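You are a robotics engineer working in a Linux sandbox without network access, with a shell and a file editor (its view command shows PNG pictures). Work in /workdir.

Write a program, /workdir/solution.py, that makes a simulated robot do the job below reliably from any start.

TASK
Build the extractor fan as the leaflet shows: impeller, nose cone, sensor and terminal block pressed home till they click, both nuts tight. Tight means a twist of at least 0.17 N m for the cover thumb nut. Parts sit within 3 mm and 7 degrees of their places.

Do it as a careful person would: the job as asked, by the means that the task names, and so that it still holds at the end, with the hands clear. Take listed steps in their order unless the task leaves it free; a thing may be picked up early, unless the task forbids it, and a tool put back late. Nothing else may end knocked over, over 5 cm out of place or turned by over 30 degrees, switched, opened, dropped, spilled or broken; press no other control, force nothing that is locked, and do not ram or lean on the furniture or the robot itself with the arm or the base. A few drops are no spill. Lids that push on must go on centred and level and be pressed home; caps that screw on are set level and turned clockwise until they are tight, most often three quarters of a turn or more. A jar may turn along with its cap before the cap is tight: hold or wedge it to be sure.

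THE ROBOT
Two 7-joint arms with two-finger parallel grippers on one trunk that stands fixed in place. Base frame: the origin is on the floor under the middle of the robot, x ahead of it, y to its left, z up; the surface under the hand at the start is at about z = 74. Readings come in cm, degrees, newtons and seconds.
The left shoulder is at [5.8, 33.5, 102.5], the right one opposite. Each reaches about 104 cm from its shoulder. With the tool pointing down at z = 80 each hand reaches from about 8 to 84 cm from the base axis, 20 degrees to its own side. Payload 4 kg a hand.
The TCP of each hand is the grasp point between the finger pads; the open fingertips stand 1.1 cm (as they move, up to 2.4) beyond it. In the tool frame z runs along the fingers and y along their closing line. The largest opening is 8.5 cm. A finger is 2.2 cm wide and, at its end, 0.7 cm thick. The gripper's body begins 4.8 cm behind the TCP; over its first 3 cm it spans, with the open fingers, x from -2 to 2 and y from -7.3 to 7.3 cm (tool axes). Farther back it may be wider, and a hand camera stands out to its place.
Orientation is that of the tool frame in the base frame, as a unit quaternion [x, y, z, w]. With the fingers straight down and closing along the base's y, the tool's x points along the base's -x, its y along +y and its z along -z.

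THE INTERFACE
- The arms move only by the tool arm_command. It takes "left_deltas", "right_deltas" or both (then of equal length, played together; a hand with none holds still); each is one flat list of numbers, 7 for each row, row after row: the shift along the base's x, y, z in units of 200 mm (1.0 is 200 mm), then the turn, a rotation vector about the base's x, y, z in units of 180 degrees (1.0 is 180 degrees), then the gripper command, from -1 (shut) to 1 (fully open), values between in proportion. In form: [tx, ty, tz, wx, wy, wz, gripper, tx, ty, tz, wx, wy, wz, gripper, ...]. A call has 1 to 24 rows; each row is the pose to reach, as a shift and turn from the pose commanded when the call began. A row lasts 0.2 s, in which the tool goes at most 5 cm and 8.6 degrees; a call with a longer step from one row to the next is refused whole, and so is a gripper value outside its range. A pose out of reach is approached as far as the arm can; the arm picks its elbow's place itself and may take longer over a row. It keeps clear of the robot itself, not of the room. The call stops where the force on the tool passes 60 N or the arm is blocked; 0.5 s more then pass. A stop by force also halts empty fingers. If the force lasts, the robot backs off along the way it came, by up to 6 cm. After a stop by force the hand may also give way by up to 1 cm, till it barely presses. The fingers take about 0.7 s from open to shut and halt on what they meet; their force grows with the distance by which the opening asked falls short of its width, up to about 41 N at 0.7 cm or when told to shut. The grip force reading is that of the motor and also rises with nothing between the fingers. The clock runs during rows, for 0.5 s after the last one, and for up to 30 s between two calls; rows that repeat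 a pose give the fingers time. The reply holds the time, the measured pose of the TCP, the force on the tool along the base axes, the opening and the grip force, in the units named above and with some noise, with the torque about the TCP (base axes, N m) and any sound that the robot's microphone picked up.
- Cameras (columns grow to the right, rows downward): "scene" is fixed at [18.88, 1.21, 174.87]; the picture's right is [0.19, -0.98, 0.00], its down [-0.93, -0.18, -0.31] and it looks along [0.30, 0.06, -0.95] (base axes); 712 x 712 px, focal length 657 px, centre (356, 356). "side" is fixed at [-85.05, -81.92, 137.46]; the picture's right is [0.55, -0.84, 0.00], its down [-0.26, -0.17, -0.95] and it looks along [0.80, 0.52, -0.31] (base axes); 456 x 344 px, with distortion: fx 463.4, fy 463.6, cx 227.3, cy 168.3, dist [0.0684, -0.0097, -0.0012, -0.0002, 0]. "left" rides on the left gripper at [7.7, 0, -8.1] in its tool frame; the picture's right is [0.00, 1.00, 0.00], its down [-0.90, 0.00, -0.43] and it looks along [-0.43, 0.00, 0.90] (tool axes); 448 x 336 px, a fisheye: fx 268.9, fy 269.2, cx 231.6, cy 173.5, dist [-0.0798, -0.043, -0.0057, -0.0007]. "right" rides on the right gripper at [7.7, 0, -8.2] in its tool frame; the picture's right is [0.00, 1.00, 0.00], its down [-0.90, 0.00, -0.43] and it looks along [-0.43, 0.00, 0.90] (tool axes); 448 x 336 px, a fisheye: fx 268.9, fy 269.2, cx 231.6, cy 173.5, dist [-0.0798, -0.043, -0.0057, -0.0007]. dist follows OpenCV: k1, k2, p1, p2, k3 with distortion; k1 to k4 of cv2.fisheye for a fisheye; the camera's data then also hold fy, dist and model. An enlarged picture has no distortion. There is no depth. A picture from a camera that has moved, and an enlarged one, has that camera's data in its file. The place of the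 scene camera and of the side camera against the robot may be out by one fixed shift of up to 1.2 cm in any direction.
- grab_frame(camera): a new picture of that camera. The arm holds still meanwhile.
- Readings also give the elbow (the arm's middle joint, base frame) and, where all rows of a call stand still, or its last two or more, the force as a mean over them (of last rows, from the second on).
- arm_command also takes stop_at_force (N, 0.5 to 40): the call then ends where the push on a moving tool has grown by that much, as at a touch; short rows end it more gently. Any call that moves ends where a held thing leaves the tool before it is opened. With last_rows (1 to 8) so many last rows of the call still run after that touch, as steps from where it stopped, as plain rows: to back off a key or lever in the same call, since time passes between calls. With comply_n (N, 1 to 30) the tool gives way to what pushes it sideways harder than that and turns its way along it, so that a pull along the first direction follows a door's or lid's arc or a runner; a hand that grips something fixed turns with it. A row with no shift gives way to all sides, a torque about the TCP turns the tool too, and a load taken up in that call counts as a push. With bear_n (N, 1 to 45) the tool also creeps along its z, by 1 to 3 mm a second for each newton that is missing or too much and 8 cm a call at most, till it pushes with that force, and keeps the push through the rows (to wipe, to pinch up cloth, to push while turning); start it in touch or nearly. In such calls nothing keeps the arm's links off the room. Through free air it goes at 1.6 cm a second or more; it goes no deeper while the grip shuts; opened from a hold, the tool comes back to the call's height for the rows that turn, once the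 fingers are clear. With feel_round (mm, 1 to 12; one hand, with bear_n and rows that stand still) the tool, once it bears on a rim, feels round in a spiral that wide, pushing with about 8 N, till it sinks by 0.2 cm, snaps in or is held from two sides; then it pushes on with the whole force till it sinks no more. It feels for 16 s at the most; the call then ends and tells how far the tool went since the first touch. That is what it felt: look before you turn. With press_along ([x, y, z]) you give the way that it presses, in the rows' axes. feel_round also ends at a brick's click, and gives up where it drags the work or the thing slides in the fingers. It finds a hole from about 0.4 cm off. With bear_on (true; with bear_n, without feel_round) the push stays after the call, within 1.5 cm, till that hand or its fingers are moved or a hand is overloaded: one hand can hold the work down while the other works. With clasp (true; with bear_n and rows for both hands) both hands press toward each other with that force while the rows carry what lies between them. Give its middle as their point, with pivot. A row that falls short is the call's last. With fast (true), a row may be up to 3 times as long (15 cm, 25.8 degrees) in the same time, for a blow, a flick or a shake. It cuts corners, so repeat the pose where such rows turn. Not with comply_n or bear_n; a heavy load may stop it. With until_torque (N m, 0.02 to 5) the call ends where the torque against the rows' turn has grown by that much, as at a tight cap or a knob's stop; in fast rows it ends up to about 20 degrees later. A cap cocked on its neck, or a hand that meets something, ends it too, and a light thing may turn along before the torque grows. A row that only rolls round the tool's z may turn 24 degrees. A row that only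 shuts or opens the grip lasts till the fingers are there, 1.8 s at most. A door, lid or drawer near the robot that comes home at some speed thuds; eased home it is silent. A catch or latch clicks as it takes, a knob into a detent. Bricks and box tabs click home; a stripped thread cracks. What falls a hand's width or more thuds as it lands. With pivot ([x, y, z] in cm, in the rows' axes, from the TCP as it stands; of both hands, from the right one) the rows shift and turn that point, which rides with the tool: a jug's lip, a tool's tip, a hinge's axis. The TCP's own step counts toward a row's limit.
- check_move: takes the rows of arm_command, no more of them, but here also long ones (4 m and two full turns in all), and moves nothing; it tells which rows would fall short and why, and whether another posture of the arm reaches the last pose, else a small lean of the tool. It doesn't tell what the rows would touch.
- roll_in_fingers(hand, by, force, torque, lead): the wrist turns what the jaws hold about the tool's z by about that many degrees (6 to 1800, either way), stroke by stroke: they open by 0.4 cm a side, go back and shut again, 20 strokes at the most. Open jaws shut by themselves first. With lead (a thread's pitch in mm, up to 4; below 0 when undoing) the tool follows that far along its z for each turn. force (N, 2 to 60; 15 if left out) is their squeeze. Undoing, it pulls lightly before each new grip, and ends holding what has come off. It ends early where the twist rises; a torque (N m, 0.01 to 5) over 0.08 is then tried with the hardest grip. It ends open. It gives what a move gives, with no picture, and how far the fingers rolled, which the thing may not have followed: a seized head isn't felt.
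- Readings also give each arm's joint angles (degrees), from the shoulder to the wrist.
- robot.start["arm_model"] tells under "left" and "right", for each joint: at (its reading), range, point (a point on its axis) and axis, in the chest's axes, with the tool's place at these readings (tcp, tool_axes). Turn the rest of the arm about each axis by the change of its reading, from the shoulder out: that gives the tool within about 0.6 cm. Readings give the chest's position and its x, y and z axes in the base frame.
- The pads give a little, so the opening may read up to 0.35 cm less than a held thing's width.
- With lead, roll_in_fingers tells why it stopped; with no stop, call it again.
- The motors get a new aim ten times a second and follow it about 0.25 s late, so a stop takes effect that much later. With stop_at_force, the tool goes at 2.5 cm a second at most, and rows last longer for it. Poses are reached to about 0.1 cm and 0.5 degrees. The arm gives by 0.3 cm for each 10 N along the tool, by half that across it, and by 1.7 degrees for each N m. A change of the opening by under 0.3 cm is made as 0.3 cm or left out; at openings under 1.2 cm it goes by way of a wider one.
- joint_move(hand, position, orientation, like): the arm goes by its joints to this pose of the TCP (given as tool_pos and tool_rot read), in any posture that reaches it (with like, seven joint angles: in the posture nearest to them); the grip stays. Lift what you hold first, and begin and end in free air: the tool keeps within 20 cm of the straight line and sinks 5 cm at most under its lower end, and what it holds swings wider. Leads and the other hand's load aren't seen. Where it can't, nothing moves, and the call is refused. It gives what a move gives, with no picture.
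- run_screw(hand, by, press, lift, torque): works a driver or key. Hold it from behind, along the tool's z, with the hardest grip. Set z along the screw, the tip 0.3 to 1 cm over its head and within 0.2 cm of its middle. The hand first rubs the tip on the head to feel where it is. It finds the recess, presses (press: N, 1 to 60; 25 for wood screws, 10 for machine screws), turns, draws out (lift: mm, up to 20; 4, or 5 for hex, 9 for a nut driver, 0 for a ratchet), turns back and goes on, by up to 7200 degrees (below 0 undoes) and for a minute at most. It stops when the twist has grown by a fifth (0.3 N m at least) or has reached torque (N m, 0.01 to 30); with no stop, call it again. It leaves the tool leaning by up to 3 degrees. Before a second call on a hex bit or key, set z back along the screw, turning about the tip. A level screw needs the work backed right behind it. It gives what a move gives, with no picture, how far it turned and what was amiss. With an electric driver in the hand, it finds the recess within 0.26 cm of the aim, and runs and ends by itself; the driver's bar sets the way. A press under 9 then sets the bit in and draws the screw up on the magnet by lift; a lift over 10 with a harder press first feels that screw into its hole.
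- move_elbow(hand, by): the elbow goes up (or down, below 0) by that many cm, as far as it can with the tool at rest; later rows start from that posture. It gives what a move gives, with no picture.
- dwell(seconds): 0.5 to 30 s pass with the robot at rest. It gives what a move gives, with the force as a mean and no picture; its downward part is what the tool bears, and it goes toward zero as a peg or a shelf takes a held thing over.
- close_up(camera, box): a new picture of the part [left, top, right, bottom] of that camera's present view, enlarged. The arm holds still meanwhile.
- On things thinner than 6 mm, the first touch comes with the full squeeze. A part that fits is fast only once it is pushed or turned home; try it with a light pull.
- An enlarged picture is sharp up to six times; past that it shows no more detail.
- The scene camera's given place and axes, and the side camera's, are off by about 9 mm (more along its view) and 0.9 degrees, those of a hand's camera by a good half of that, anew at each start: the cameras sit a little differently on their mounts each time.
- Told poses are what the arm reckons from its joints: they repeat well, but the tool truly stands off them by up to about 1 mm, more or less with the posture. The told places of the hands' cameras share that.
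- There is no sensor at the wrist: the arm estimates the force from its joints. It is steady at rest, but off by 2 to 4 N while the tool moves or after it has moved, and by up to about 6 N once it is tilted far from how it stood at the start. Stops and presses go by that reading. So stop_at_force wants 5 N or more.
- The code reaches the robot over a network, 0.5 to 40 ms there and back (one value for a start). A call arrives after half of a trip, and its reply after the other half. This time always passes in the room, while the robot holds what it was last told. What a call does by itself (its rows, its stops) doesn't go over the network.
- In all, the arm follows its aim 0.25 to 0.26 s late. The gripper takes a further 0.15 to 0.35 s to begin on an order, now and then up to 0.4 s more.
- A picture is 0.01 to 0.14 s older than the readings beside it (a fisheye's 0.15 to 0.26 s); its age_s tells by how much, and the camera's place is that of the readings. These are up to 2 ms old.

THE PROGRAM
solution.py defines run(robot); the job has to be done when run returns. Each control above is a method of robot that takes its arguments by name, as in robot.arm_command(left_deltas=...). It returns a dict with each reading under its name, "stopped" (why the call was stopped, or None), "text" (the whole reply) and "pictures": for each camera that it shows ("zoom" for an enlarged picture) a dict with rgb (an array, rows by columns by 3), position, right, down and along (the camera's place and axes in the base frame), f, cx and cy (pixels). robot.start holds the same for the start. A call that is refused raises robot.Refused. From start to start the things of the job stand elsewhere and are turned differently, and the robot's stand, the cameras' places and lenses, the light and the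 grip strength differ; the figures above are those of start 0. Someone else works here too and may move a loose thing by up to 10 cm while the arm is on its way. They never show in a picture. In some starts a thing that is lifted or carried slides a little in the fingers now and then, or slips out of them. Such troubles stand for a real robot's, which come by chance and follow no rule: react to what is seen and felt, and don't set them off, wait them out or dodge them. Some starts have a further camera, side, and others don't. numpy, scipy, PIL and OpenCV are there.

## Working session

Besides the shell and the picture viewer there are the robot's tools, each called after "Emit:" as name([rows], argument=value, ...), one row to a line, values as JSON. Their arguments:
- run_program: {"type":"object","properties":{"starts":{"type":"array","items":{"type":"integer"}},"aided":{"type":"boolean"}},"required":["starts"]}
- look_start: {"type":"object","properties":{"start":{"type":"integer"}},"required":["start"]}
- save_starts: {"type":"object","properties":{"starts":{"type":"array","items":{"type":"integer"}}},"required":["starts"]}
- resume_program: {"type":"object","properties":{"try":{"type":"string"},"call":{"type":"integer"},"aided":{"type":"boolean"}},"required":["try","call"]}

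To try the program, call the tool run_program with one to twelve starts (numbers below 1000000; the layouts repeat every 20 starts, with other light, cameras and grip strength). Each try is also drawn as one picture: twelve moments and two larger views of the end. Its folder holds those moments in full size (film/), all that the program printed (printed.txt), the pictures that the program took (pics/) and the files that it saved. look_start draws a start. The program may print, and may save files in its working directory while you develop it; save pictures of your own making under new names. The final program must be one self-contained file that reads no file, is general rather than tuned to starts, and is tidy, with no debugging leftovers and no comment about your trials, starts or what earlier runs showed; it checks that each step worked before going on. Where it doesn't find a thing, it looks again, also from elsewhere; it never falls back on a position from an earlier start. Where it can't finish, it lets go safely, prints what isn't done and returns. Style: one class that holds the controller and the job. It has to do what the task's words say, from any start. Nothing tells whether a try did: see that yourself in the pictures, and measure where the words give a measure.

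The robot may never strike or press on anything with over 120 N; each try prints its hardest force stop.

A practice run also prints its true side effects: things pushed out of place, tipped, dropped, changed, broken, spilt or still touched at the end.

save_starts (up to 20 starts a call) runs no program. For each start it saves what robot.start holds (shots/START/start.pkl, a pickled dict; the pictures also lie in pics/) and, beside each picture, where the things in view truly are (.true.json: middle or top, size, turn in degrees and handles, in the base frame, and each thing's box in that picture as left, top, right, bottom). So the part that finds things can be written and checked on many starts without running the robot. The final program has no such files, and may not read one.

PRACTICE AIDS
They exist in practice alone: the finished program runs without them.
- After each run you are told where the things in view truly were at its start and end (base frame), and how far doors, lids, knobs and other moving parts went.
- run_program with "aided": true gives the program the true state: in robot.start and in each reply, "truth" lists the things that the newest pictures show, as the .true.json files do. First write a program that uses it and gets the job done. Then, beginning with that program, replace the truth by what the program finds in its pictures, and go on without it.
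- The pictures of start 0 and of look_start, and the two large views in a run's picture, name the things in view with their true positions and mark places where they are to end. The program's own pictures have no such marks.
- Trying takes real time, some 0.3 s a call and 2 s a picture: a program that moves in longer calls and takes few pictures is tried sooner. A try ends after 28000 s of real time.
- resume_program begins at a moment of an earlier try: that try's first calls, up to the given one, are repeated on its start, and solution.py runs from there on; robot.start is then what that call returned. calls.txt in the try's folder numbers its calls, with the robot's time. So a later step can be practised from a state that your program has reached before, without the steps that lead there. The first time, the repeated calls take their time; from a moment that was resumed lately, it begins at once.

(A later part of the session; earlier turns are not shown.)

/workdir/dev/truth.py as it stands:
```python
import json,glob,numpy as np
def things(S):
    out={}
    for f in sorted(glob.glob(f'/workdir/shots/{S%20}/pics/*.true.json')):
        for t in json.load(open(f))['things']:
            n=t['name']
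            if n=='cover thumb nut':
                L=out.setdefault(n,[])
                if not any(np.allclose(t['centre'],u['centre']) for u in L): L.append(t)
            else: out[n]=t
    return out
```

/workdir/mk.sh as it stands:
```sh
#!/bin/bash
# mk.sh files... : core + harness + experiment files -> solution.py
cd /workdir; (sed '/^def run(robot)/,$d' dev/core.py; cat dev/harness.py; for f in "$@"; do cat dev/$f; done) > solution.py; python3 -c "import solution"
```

```bash
cd /workdir && cat dev/harness.py dev/full.py dev/mock.py
```

```text
# ================= dev harness =================
import pickle, time, os, traceback, builtins
from PIL import Image
TN={'plate':'fan back plate','parts tray':'fan parts tray','cover tray':'fan cover tray','motor':'fan motor','impeller':'impeller','nose cone':'nose cone','timer board':'timer board','capacitor':'capacitor','sensor':'humidity sensor','terminal block':'terminal block','cover':'fan cover','first nut':'cover thumb nut','second nut':'cover thumb nut'}
np.set_printoptions(precision=2,suppress=True,linewidth=200,legacy='1.25')
LOG=[]
def log(*a):
    if not LOG: LOG.append(open('log.txt','a'))
    LOG[0].write(' '.join(f'{x:.2f}' if isinstance(x,(float,np.floating)) else str(x) for x in a)+'\n'); LOG[0].flush()
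def print(*a): builtins.print(*a); log('!!',*a)
class Spy:
    def __init__(s,r): s.r=r; s.start=r.start; s.Refused=r.Refused; s.n=0; s.truth={}; s.fresh={}; s.note(r.start)
    def note(s,rep):
        for t in rep.get('truth') or []:
            if t['name']!='cover thumb nut': s.truth[t['name']]=t; s.fresh[t['name']]=s.n
        n=[t for t in rep.get('truth') or [] if t['name']=='cover thumb nut']
        if n: s.truth['nuts']=n; s.fresh['cover thumb nut']=s.n
    def __getattr__(s,k):
        def f(**a):
            try: rep=getattr(s.r,k)(**a)
            except s.Refused as e: s.n+=1; log(s.n,k,'REFUSED',e); raise
            s.n+=1; s.note(rep)
            h=a.get('hand') or ('left' if 'left_deltas' in a else 'right' if 'right_deltas' in a else None)
            line=f"{s.n} {k} { {x:(len(v)//7 if x.endswith('deltas') else v) for x,v in a.items()} }"
            if h: line+=f" t={rep.get('time')} pos={rep.get(h+'_tool_pos')} F={rep.get(h+'_ft_force')} T={rep.get(h+'_ft_torque')} w={rep.get(h+'_opening')} g={rep.get(h+'_gripper_force')} q={rep.get(h+'_joint angles')}"
            extra=[l[:150] for l in rep['text'].split('\n') if not l.startswith(('left','right','time','chest','truth'))] if k not in('close_up','grab_frame') else []
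            log(line+(' || '+' '.join(extra) if extra else ''))
            return rep
        return f
class Dev(FanBuilder):
    keep=True; depth=0
    def __init__(s,robot):
        if 'pictures' not in robot.start or 'arm_model' not in robot.start or robot.start.get('time',0)>0:
            s.robot=None; s.raw=robot; return
        super().__init__(Spy(robot)); s.start0={k:v for k,v in robot.start.items() if k in('arm_model','chest position')}
    def log(s,*a): log('#',*a)
    def mark(s,tag):
        s.call('dwell',seconds=.5); st={k:v for k,v in s.__dict__.items() if k not in('robot','raw')}; st['n']=s.robot.n
        st['readings']={k:v for k,v in s.readings.items() if k!='pictures'}
        pickle.dump(st,open(f'mark_{s.robot.n}.pkl','wb')); s.log('MARK',tag,s.robot.n,'t',s.readings['time'],'cpu',time.process_time())
    def resume(s,path):
        st=pickle.load(open(path,'rb')); now=s.raw.start; s.robot=Spy(s.raw); s.robot.n=st.pop('n')
        s.__dict__.update(st); s.robot.start=s.start0; s.readings.update(now)
    def picture(s,hand,point,size):
        v=super().picture(hand,point,size); v.n=s.robot.n
        if s.keep:
            d=dict(v.__dict__); d.pop('image'); d['rgb']=cv2.imencode('.jpg',v.rgb,[1,97,cv2.IMWRITE_JPEG_SAMPLING_FACTOR,cv2.IMWRITE_JPEG_SAMPLING_FACTOR_444])[1]
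            pickle.dump(dict(view=d,mount=dict(s.mount),white=dict(s.white),where=dict(s.where),held=dict(s.held),seated=dict(s.seated),table=s.table,truth=dict(s.robot.truth)),open(f'view{s.robot.n:04d}.pkl','wb'))
        return v
    def draw(s,view,name,pose,tag=''):
        im=cv2.resize((255*(view.rgb/255)**.7).astype(np.uint8),None,fx=1.5,fy=1.5,interpolation=cv2.INTER_CUBIC)
        for nm,ps in (zip(name,pose) if isinstance(name,list) else [(name,pose)]):
            E=outline(SHAPES[nm],carry(inv(ps),s.camera(view)[:3,3])); P=carry(ps,E[:,:3]); P=P[s.in_sight(view,P,nm)]
            for u in (s.project(view,P)[0]+.5)*1.5-.5: cv2.circle(im,tuple(np.round(u*16).astype(int)),14,(255,0,255),-1,cv2.LINE_AA,4)
        if tag is not None: Image.fromarray(im).save(f'd{view.n:04d}{tag}.jpg',quality=85)
        return im
    def err(s,name,pose):
        c=carry(pose,(0,0,SHAPES[name].height/2)); T=s.robot.truth
        L=T.get('nuts',[]) if 'nut' in name else [T[TN[name]]] if TN.get(name) in T else []
        if not L: return ''
        t=min(L,key=lambda t:norm(c-t['centre'])); return f"| err{(c-t['centre']).round(2)} yaw={t['yaw']} tilt={t['tilt']} foot={t['foot_top_z'][0]}"
    def fit(s,views,name,guess,spread=RESTING,window=.3,axes=np.eye(3),calibrate=False):
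        p,sh=super().fit(views,name,guess,spread,window,axes,calibrate)
        who=traceback.extract_stack(limit=2)[0].name
        if who=='<genexpr>': who=traceback.extract_stack(limit=3)[0].name
        if who=='examine': s.exam=(views,name); s.fits.append((round(sh,2),round(float(p[2,2]),2)))
        elif who!='calibrate' or calibrate:
            s.log(f'fit[{who}]',name,float(sh),axes.T@(middle(name,p)-middle(name,guess)),(axes.T@turn_between(guess,p)).round(1),s.err(name,p))
            if s.keep and who!='take_stock': s.draw(views[0],name,p)
        if calibrate: m=inv(MOUNT)@s.mount[views[0].hand]; s.log('mount',len(views),m[:3,3],turn_between(np.eye(4),m),'table',p[2,3],'bright',views[1].rgb.mean(),'noise',views[1].noise)
        return p,sh
    def scan(s,view,name,*a,**k):
        s.depth+=1
        try: r=super().scan(view,name,*a,**k)
        finally: s.depth-=1
        who=traceback.extract_stack(limit=2)[0].name
        if not s.depth and who not in('calibrate','examine'): s.log(f'scan[{who}]',name,np.array([x for x,_ in r]),s.err(name,r[0][1]))
        return r
    def take_stock(s,tray,pose,view):
        super().take_stock(tray,pose,view); N=[n for n in s.where if not n.startswith(('behind','holder'))]; s.draw(view,N,[s.where[n] for n in N])
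    def examine(s,hand,name,centre):
        s.fits=[]; r=super().examine(hand,name,centre); s.log('EXAMINE',name,centre,r,sorted(s.fits[:-1])[::-1][:8],'rest',s.fits[-1:],*((s.err(name,s.where[name]),'my tilt',round(np.degrees(np.arccos(np.clip(s.where[name][2,2],-1,1))))) if r else ()))
        if r:
            for v in s.exam[0]: s.draw(v,name,s.where[name])
        s.exam=None; return r
    def check_load(s,hand):
        super().check_load(hand); l=s.held[hand]; s.log('LOAD',l.name,s.err(l.name,s.pose(hand)@l.pose))
    def marks(s,*a):
        r=super().marks(*a); s.log('marks',r); return r
    def choose(s,hand,name,grasps,pose):
        g=super().choose(hand,name,grasps,pose); who=traceback.extract_stack(limit=2)[0].name
        if who!='<lambda>' and hasattr(g,'tool'): s.log('choose',who,hand,name,grasps.__name__,g.cost,'open',g.opening,'hd',round(azimuth(g.tool[:,0])),'lean',round(np.degrees(np.arcsin(g.tool[2,0]))),np.round(s.posture(hand,g.tool)))
        return g
    def install(s,name):
        s.mark('install '+name); return super().install(name)
    def insert(s,hand):
        s.mark('insert'); return super().insert(hand)
    def screw_on(s,name):
        s.mark('screw'); super().screw_on(name)
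        h=list(s.busy)[0]; s.picture(h,s.where[name][:3,3],13); s.log('nut end',s.err(name,s.where[name]),s.err('cover',s.where['cover']))
    def prepare(s):
        if not s.worker: super().prepare()
def main(robot,path=None):
    s=Dev(robot)
    if path: s.resume(path)
    try: s.build()
    except Exception: print(traceback.format_exc()); raise
    s.log('END t',s.readings['time'],'cpu',time.process_time())
def run(robot): main(robot)
"""kinematic mock: mock.py S [part-to-drop|- [seed]] ; vision = truth"""
import sys,pickle,builtins; sys.path[:0]=['/workdir/dev']
import core; from core import *
from off import world
def same(a,b): return SHAPES[a] is SHAPES[b]
class Bot:
    class Refused(Exception): pass
    def __init__(s,S,drop,seed):
        s.start=pickle.load(open(f'/workdir/shots/{S}/start.pkl','rb')); s.W=world(S); s.T=s.W.where; s.rng=np.random.default_rng(seed); s.drop=list(drop); s.notes=[]
        for n in('sensor','terminal block'):
            for _ in range(200):
                p=turned(n,s.T[n],(0,0,s.rng.uniform(0,360)))
                if s.W.clearance(hull(n,p),[n])>0: break
            s.T[n]=p
        s.cmd={h:s.W.pose(h) for h in SIDE}; s.pos=dict(s.cmd); s.w={h:8.5 for h in SIDE}; s.F={h:0. for h in SIDE}; s.hold={h:None for h in SIDE}; s.t=0; s.snapped=set(); s.tight=set(); s.order=[]; s.rows=0
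    def rep(s,**k):
        r=dict(time=s.t,stopped=None,text=''); r.update(k)
        for h in SIDE: r.update({h+'_tool_pos':s.pos[h][:3,3].copy(),h+'_tool_rot':Rotation.from_matrix(s.pos[h][:3,:3]).as_quat(),h+'_ft_force':(0,0,s.F[h]),h+'_opening':s.w[h]})
        return r
    def dwell(s,seconds): s.t+=seconds; return s.rep()
    def over_seat(s,n,p):
        for m in STEPS:
            seat=s.T['plate']@STEPS[m].seat
            if same(m,n) and norm((p-seat)[:2,3])<.3 and p[2,2]>.99: return seat[2,3]+(.6 if SHAPES[n] is NUT else 0)
    def between(s,h,p,w):
        pad=carry(p,(0,0,fingertip(w)-.5))
        n=min(STEPS,key=lambda n:(round(distance(carry(inv(s.T[n]),[pad]),SHAPES[n].solids),1),-s.T[n][2,3])); return n if distance(carry(inv(s.T[n]),[pad]),SHAPES[n].solids)<.6 else None
    def arm_command(s,left_deltas=None,right_deltas=None,stop_at_force=None):
        h='left' if left_deltas else 'right'; R=np.reshape(left_deltas or right_deltas,(-1,7)); assert len(R)<=24
        c0=s.cmd[h]; P=[frame(c0[:3,3]+20*r[:3],180*r[3:6])@shift(*-c0[:3,3])@c0 for r in R]
        for a,b in zip([c0]+P,P):
            if norm((a-b)[:3,3])>5 or norm(turn_between(a,b))>8.6: raise s.Refused('step too long')
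        s.t+=.5; heard=None; w=(R[0,6]+1)*4.25
        if w>.5 and s.hold[h]:
            n=s.hold[h][0]; s.hold[h]=None; z=s.over_seat(n,s.T[n])
            if z is None: s.T[n]=settled(n,s.T[n],s.W.floor(middle(n,s.T[n])))
            else: s.T[n]=level(s.T[n],z); s.order.append(n); s.W.seated.update({n:0} if n=='cover' else {})
        if w<.5 and not s.hold[h] and s.w[h]>.5 and len(R)==1 and norm(R[0,:3])<1e-6 and (n:=s.between(h,s.pos[h],s.w[h])):
            g=inv(s.pos[h])@s.T[n]; s.hold[h]=(n,g); s.rows=0; s.when=s.rng.integers(4,26)
            s.w[h]=np.ptp(hull(n,g)[:,1]) if n not in('cover','impeller') else STEPS[n].grips[0][1]
        elif not s.hold[h]: s.w[h]=w
        f0=s.F[h]
        for p in P:
            s.t+=.2; s.cmd[h]=p; up=0; n=None
            if s.hold[h]:
                n,g=s.hold[h]; q=p@g; z=s.over_seat(n,q); up=max(0,z-q[2,3] if z else s.W.floor(middle(n,q))-hull(n,q)[:,2].min())
            elif s.w[h]==0:
                tip=carry(p,(0,0,fingertip(0))); L=[(hull(m,s.T[m])[:,2].max(),m) for m in STEPS if norm(tip[:2]-s.T[m][:2,3])<1]
                if L: z,n=max(L); up=max(0,z-tip[2])
            s.pos[h]=shift(z=up)@p; s.F[h]=15*up
            if s.hold[h]: s.T[n]=s.pos[h]@g; s.rows+=1
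            if n and STEPS[n].clicks and s.F[h]>{'impeller':44,'nose cone':12,'sensor':25,'terminal block':35}[n] and n not in s.snapped: s.snapped.add(n); heard='snap'
            if s.W.strain(h,p)>1.05: s.notes.append(f'strain{s.t:.0f}')
            pts=carry(s.pos[h],wire(gripper(s.w[h]))); ig=[n] if n else []
            c=s.W.clearance(pts,ig+['motor']*('impeller' in s.order))
            if c<-.02 or pts[:,2].min()<74: s.notes.append(f'hit{s.t:.0f}:{c:.2f}:'+min(s.T,key=lambda m:s.W.clearance(pts,[o for o in s.T if o!=m])))
            if s.hold[h] and s.drop and s.drop[0]==n and s.rows>=s.when:
                s.drop.pop(0); s.hold[h]=None; s.w[h]=0; c=middle(n,s.T[n]); ways=rests(n)+[grounded(n,turn(x=180))]*STEPS[n].flat
                if n=='timer board': ways=ways[1:]
                if n=='motor': ways=ways[:2]
                for k in range(2000):
                    xy=c+s.rng.normal(0,1.5+k/100,3); q=turn(z=s.rng.uniform(0,360))@ways[s.rng.integers(len(ways))]; q=shift(*(xy-middle(n,q))[:2],s.W.floor(xy))@q
                    if s.W.clearance(np.vstack([hull(n,q),middle(n,q)]),[n])>.02 and all(distance(carry(inv(q),hull(o,s.T[o])),SHAPES[n].bulk)>0 for o in s.T if o!=n): break
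                s.T[n]=q; s.notes.append(f'DROP {n} up={q[2,2]:.0f} floor={s.W.floor(xy)-74:.1f} {carry(inv(s.T["plate"]),xy)[:2].round(1)}'); s.cmd[h]=s.pos[h]; return s.rep(stopped='left the tool')
            if s.F[h]>(f0+stop_at_force if stop_at_force else 60):
                s.cmd[h]=s.pos[h]; s.F[h]=0
                if not stop_at_force: s.notes.append('FORCE')
                return s.rep(stopped='force',heard=heard)
        return s.rep(heard=heard)
    def roll_in_fingers(s,hand,by,force,torque,lead):
        n=s.between(hand,s.pos[hand],2.5); z=74+7.29; new=s.T[n][2,3]-by/3600; s.T[n]=level(s.T[n],max(new,z)); s.t+=10
        if new<z and torque>.2: s.tight.add(n)
        return s.rep(stopped='the twist rose' if new<z else None)
class M(FanBuilder):
    def picture(s,hand,point,size):
        if not s.still: s.call('dwell',seconds=.5)
        l=carry(inv(s.pose(hand)@MOUNT),point)
        if abs(l[0]/l[2])>1 or abs(l[1]/l[2])>.7: s.robot.notes.append(f'offview{s.robot.t:.0f}')
        return Record(hand=hand,tool=s.pose(hand))
    def calibrate(s,hand): s.find_plate(hand); s.table_for[hand]=74.
    def scan(s,view,name,rest,centre,reach,count=1,fine=False):
        T=s.robot.T; L=[]
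        for n in T:
            if same(n,name) and (np.abs((middle(n,T[n])-centre)[:2])<reach).all() and abs(abs(T[n][2,2])-abs(rest[2,2]))<.3:
                p=T[n]
                if n in STEPS and STEPS[n].marked and abs(p[2,2])<.5 and s.robot.rng.random()<.5 and not fine: p=turned(n,p,(0,0,180))
                if n in STEPS and STEPS[n].marked and abs(p[2,2])>.5 and p[2,2]*rest[2,2]<0: p=turned(n,p,180*p[:3,0])
                if n in STEPS and STEPS[n].marked and fine and p[:3,2]@rest[:3,2]<0: p=turned(n,p,180*p[:3,0])
                L.append((1.,p))
        return L+[(.2,shift(*centre-middle(name,rest)*(1,1,0))@rest)]
    def fit(s,views,name,guess,spread=None,window=.3,axes=None,calibrate=False):
        T=s.robot.T; L=[]
        for n in T:
            if same(n,name) and norm(middle(n,T[n])-middle(n,guess))<.9:
                P=[T[n]]+([turned(n,T[n],a*T[n][:3,0]) for a in((90,180,270) if n=='terminal block' else(180,))] if n in STEPS and STEPS[n].marked else [])
                for p in P:
                    if p[:3,2]@guess[:3,2]>.93:
                        q=p@turn(z=azimuth((inv(p)@guess)[:,0])) if SHAPES[n].period<180 else max((p,p@turn(z=180)),key=lambda q:q[:,0]@guess[:,0])
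                        return q,.9
        return guess,.2
    def marks(s,view,name,pose):
        t=s.camera(view)[:3,3]-carry(pose,(0,0,SHAPES[name].height))
        return None if pose[:3,2]@t/norm(t)<.25 else .5*(pose[:3,2]@s.robot.T[name][:3,2]>.9)
def trial(S,drop=(),seed=0,only=None):
    b=Bot(S,drop,seed); out=[]; core.print=lambda *a:out.append(' '.join(map(str,a))); m=M(b)
    if only:
        m.prepare(); m.prepare=lambda:0; names=list(STEPS); k=names.index(only)
        for n in names[:k]: b.T[n]=b.T['plate']@STEPS[n].seat; m.seated[n]=STEPS[n].seat; m.finished.append(n); b.order.append(n); m.clicked.add(n)
        if k>7: b.W.seated['cover']=0
        m.note_plate(m.where['plate']); inst=m.install
        class Done(Exception): pass
        def install(n):
            if n!=only: raise Done
            inst(n)
        m.install=install
        try: m.build()
        except Done: out.append('ok')
    else: m.build()
    return f'{S}/{seed} t={b.t:.0f} '+' '.join(out).replace('Trouble: the ','')[:260]+' | '+' '.join(list(dict.fromkeys(b.notes))[:6])
if __name__=='__main__':
    a=sys.argv[1:]
    for S in eval(a[0]):
        if len(a)>1:
            for n in a[1].split(','): builtins.print(trial(S%20,[n],S,n),flush=True)
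        else: builtins.print(trial(S%20,(),S),flush=True)
```

```bash
cd /workdir && cat dev/off.py | head -40; ./mk.sh full.py; (nohup python3 dev/mock.py "range(20)" > /tmp/mock_all.txt 2>&1 &) ; sleep 1; echo started
```

```text
"""offline plan check on the true layouts"""
import sys,pickle,time; sys.path[:0]=['/workdir/dev']
from core import *
from truth import things
TN={'plate':'fan back plate','parts tray':'fan parts tray','cover tray':'fan cover tray','motor':'fan motor','impeller':'impeller','nose cone':'nose cone','timer board':'timer board','capacitor':'capacitor','sensor':'humidity sensor','terminal block':'terminal block','cover':'fan cover'}
def world(S):
    s=FanBuilder(Record(start=pickle.load(open(f'/workdir/shots/{S}/start.pkl','rb')))); T=things(S)
    L=[(n,T.get(t)) for n,t in TN.items()]+list(zip(('first nut','second nut'),T['cover thumb nut']))
    for n,t in L:
        if t is None: continue
        if n in STEPS and STEPS[n].flat: s.where[n]=shift(*t['centre'][:2],74.98)@turn(z=t['yaw'])@turn(y=90)@shift(z=-SHAPES[n].height/2)
        else: s.where[n]=shift(*t['centre'][:2],74.4 if n in STEPS else 74.)@turn(z=t['yaw'])
    for tray in('parts tray','cover tray'):
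        pose=s.where[tray]; angle=max((0,90,180,270),key=lambda a:(pose@turn(z=a))[0,0]); s.where['behind '+tray]=pose@turn(z=angle)@shift(x=18 if angle%180 else 15)@turn(y=27)
    s.worker={'parts tray':'left','cover tray':'right'}
    s.where['holder']=s.where['timer board']
    return s
if __name__=='__main__':
  for S in range(20):
    s=world(S); out=[]; t=time.time()
    for n,job in STEPS.items():
        h='left' if job.tray=='parts tray' else 'right'
        if job.flat:
            g=s.choose(h,n,s.flat_grasps,s.where[n]); out.append(f'{n[:4]}(flat {g.cost:.1f} turn {s.choose(h,n,s.turning_grasps,s.where[n]).cost:.1f}/{s.choose(h,n,s.turning_grasps,turned(n,s.where[n],(0,0,180))).cost:.1f})'); s.where[n]=s.where['parts tray']@shift(z=.4)
        g=s.choose(h,n,s.seating_grasps,s.where[n]); out.append(f"{n[:4]} {g.cost:.1f}/{np.degrees(np.arcsin(g.tool[2,0])):.0f}")
        s.seated[n]=job.seat; s.where[n]=s.where['plate']@job.seat
    print(S,' '.join(out),round(time.time()-t,1))
started
```

Emit:
run_program(starts=[4], aided=true)

```text
start 4: the program ran to its end; ended at 555 s after 322 calls; force stops 0; side effects: none; picture: runs/022_start4/film.png
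truly, at the start (base frame, cm): fan back plate middle [41.6, 8.7, 78.1], turned -90.0 degrees; fan motor middle [38.1, 28.0, 76.3], turned 73.0 degrees; timer board middle [50.4, 28.9, 76.5], turned -87.0 degrees; capacitor middle [54.6, 34.0, 76.3], turned 126.0 degrees; fan cover middle [47.7, -23.5, 78.6], turned -107.0 degrees; impeller middle [35.3, 38.1, 75.7], turned -87.0 degrees; nose cone middle [46.4, 35.1, 75.1], turned 78.0 degrees; humidity sensor middle [47.4, 31.0, 75.0], turned -129.0 degrees; terminal block middle [50.4, 41.2, 75.0], turned -137.0 degrees; cover thumb nut middle [33.9, -29.0, 75.5], turned -129.0 degrees; cover thumb nut middle [35.9, -9.6, 75.5], turned 106.0 degrees; fan parts tray middle [42.6, 34.5, 74.7], turned -87.0 degrees; fan cover tray middle [44.3, -22.5, 74.6], turned -107.0 degrees; fan leaflet middle [73.9, 18.0, 87.3], turned -104.0 degrees
truly, at the end (base frame, cm): fan back plate middle [41.6, 8.7, 78.1], turned -91.0 degrees; fan motor middle [41.7, 8.7, 76.4], turned 64.0 degrees; timer board middle [42.8, 2.3, 76.6], turned -91.0 degrees; capacitor middle [37.2, 15.1, 76.4], turned 43.0 degrees; fan cover middle [47.7, -23.5, 78.6], turned -107.0 degrees; impeller middle [41.7, 8.7, 78.5], turned -118.0 degrees; nose cone middle [41.7, 8.7, 80.0], turned 43.0 degrees; humidity sensor middle [42.2, 15.1, 76.2], turned 89.0 degrees; terminal block middle [48.7, 34.8, 75.9], turned 60.0 degrees; cover thumb nut middle [33.9, -29.0, 75.5], turned -129.0 degrees; cover thumb nut middle [35.9, -9.6, 75.5], turned 106.0 degrees; fan parts tray middle [42.6, 34.5, 74.7], turned -87.0 degrees; fan cover tray middle [44.3, -22.5, 74.6], turned -107.0 degrees
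Trouble: the left hand did not get where it was sent.
Trouble: the left hand did not get where it was sent.
Trouble: the left hand did not get where it was sent.
Trouble: the left hand did not get where it was sent.
Trouble: the left hand did not get where it was sent.
Trouble: the left hand did not get where it was sent.
Not done: terminal block, cover, first nut, second nut
```

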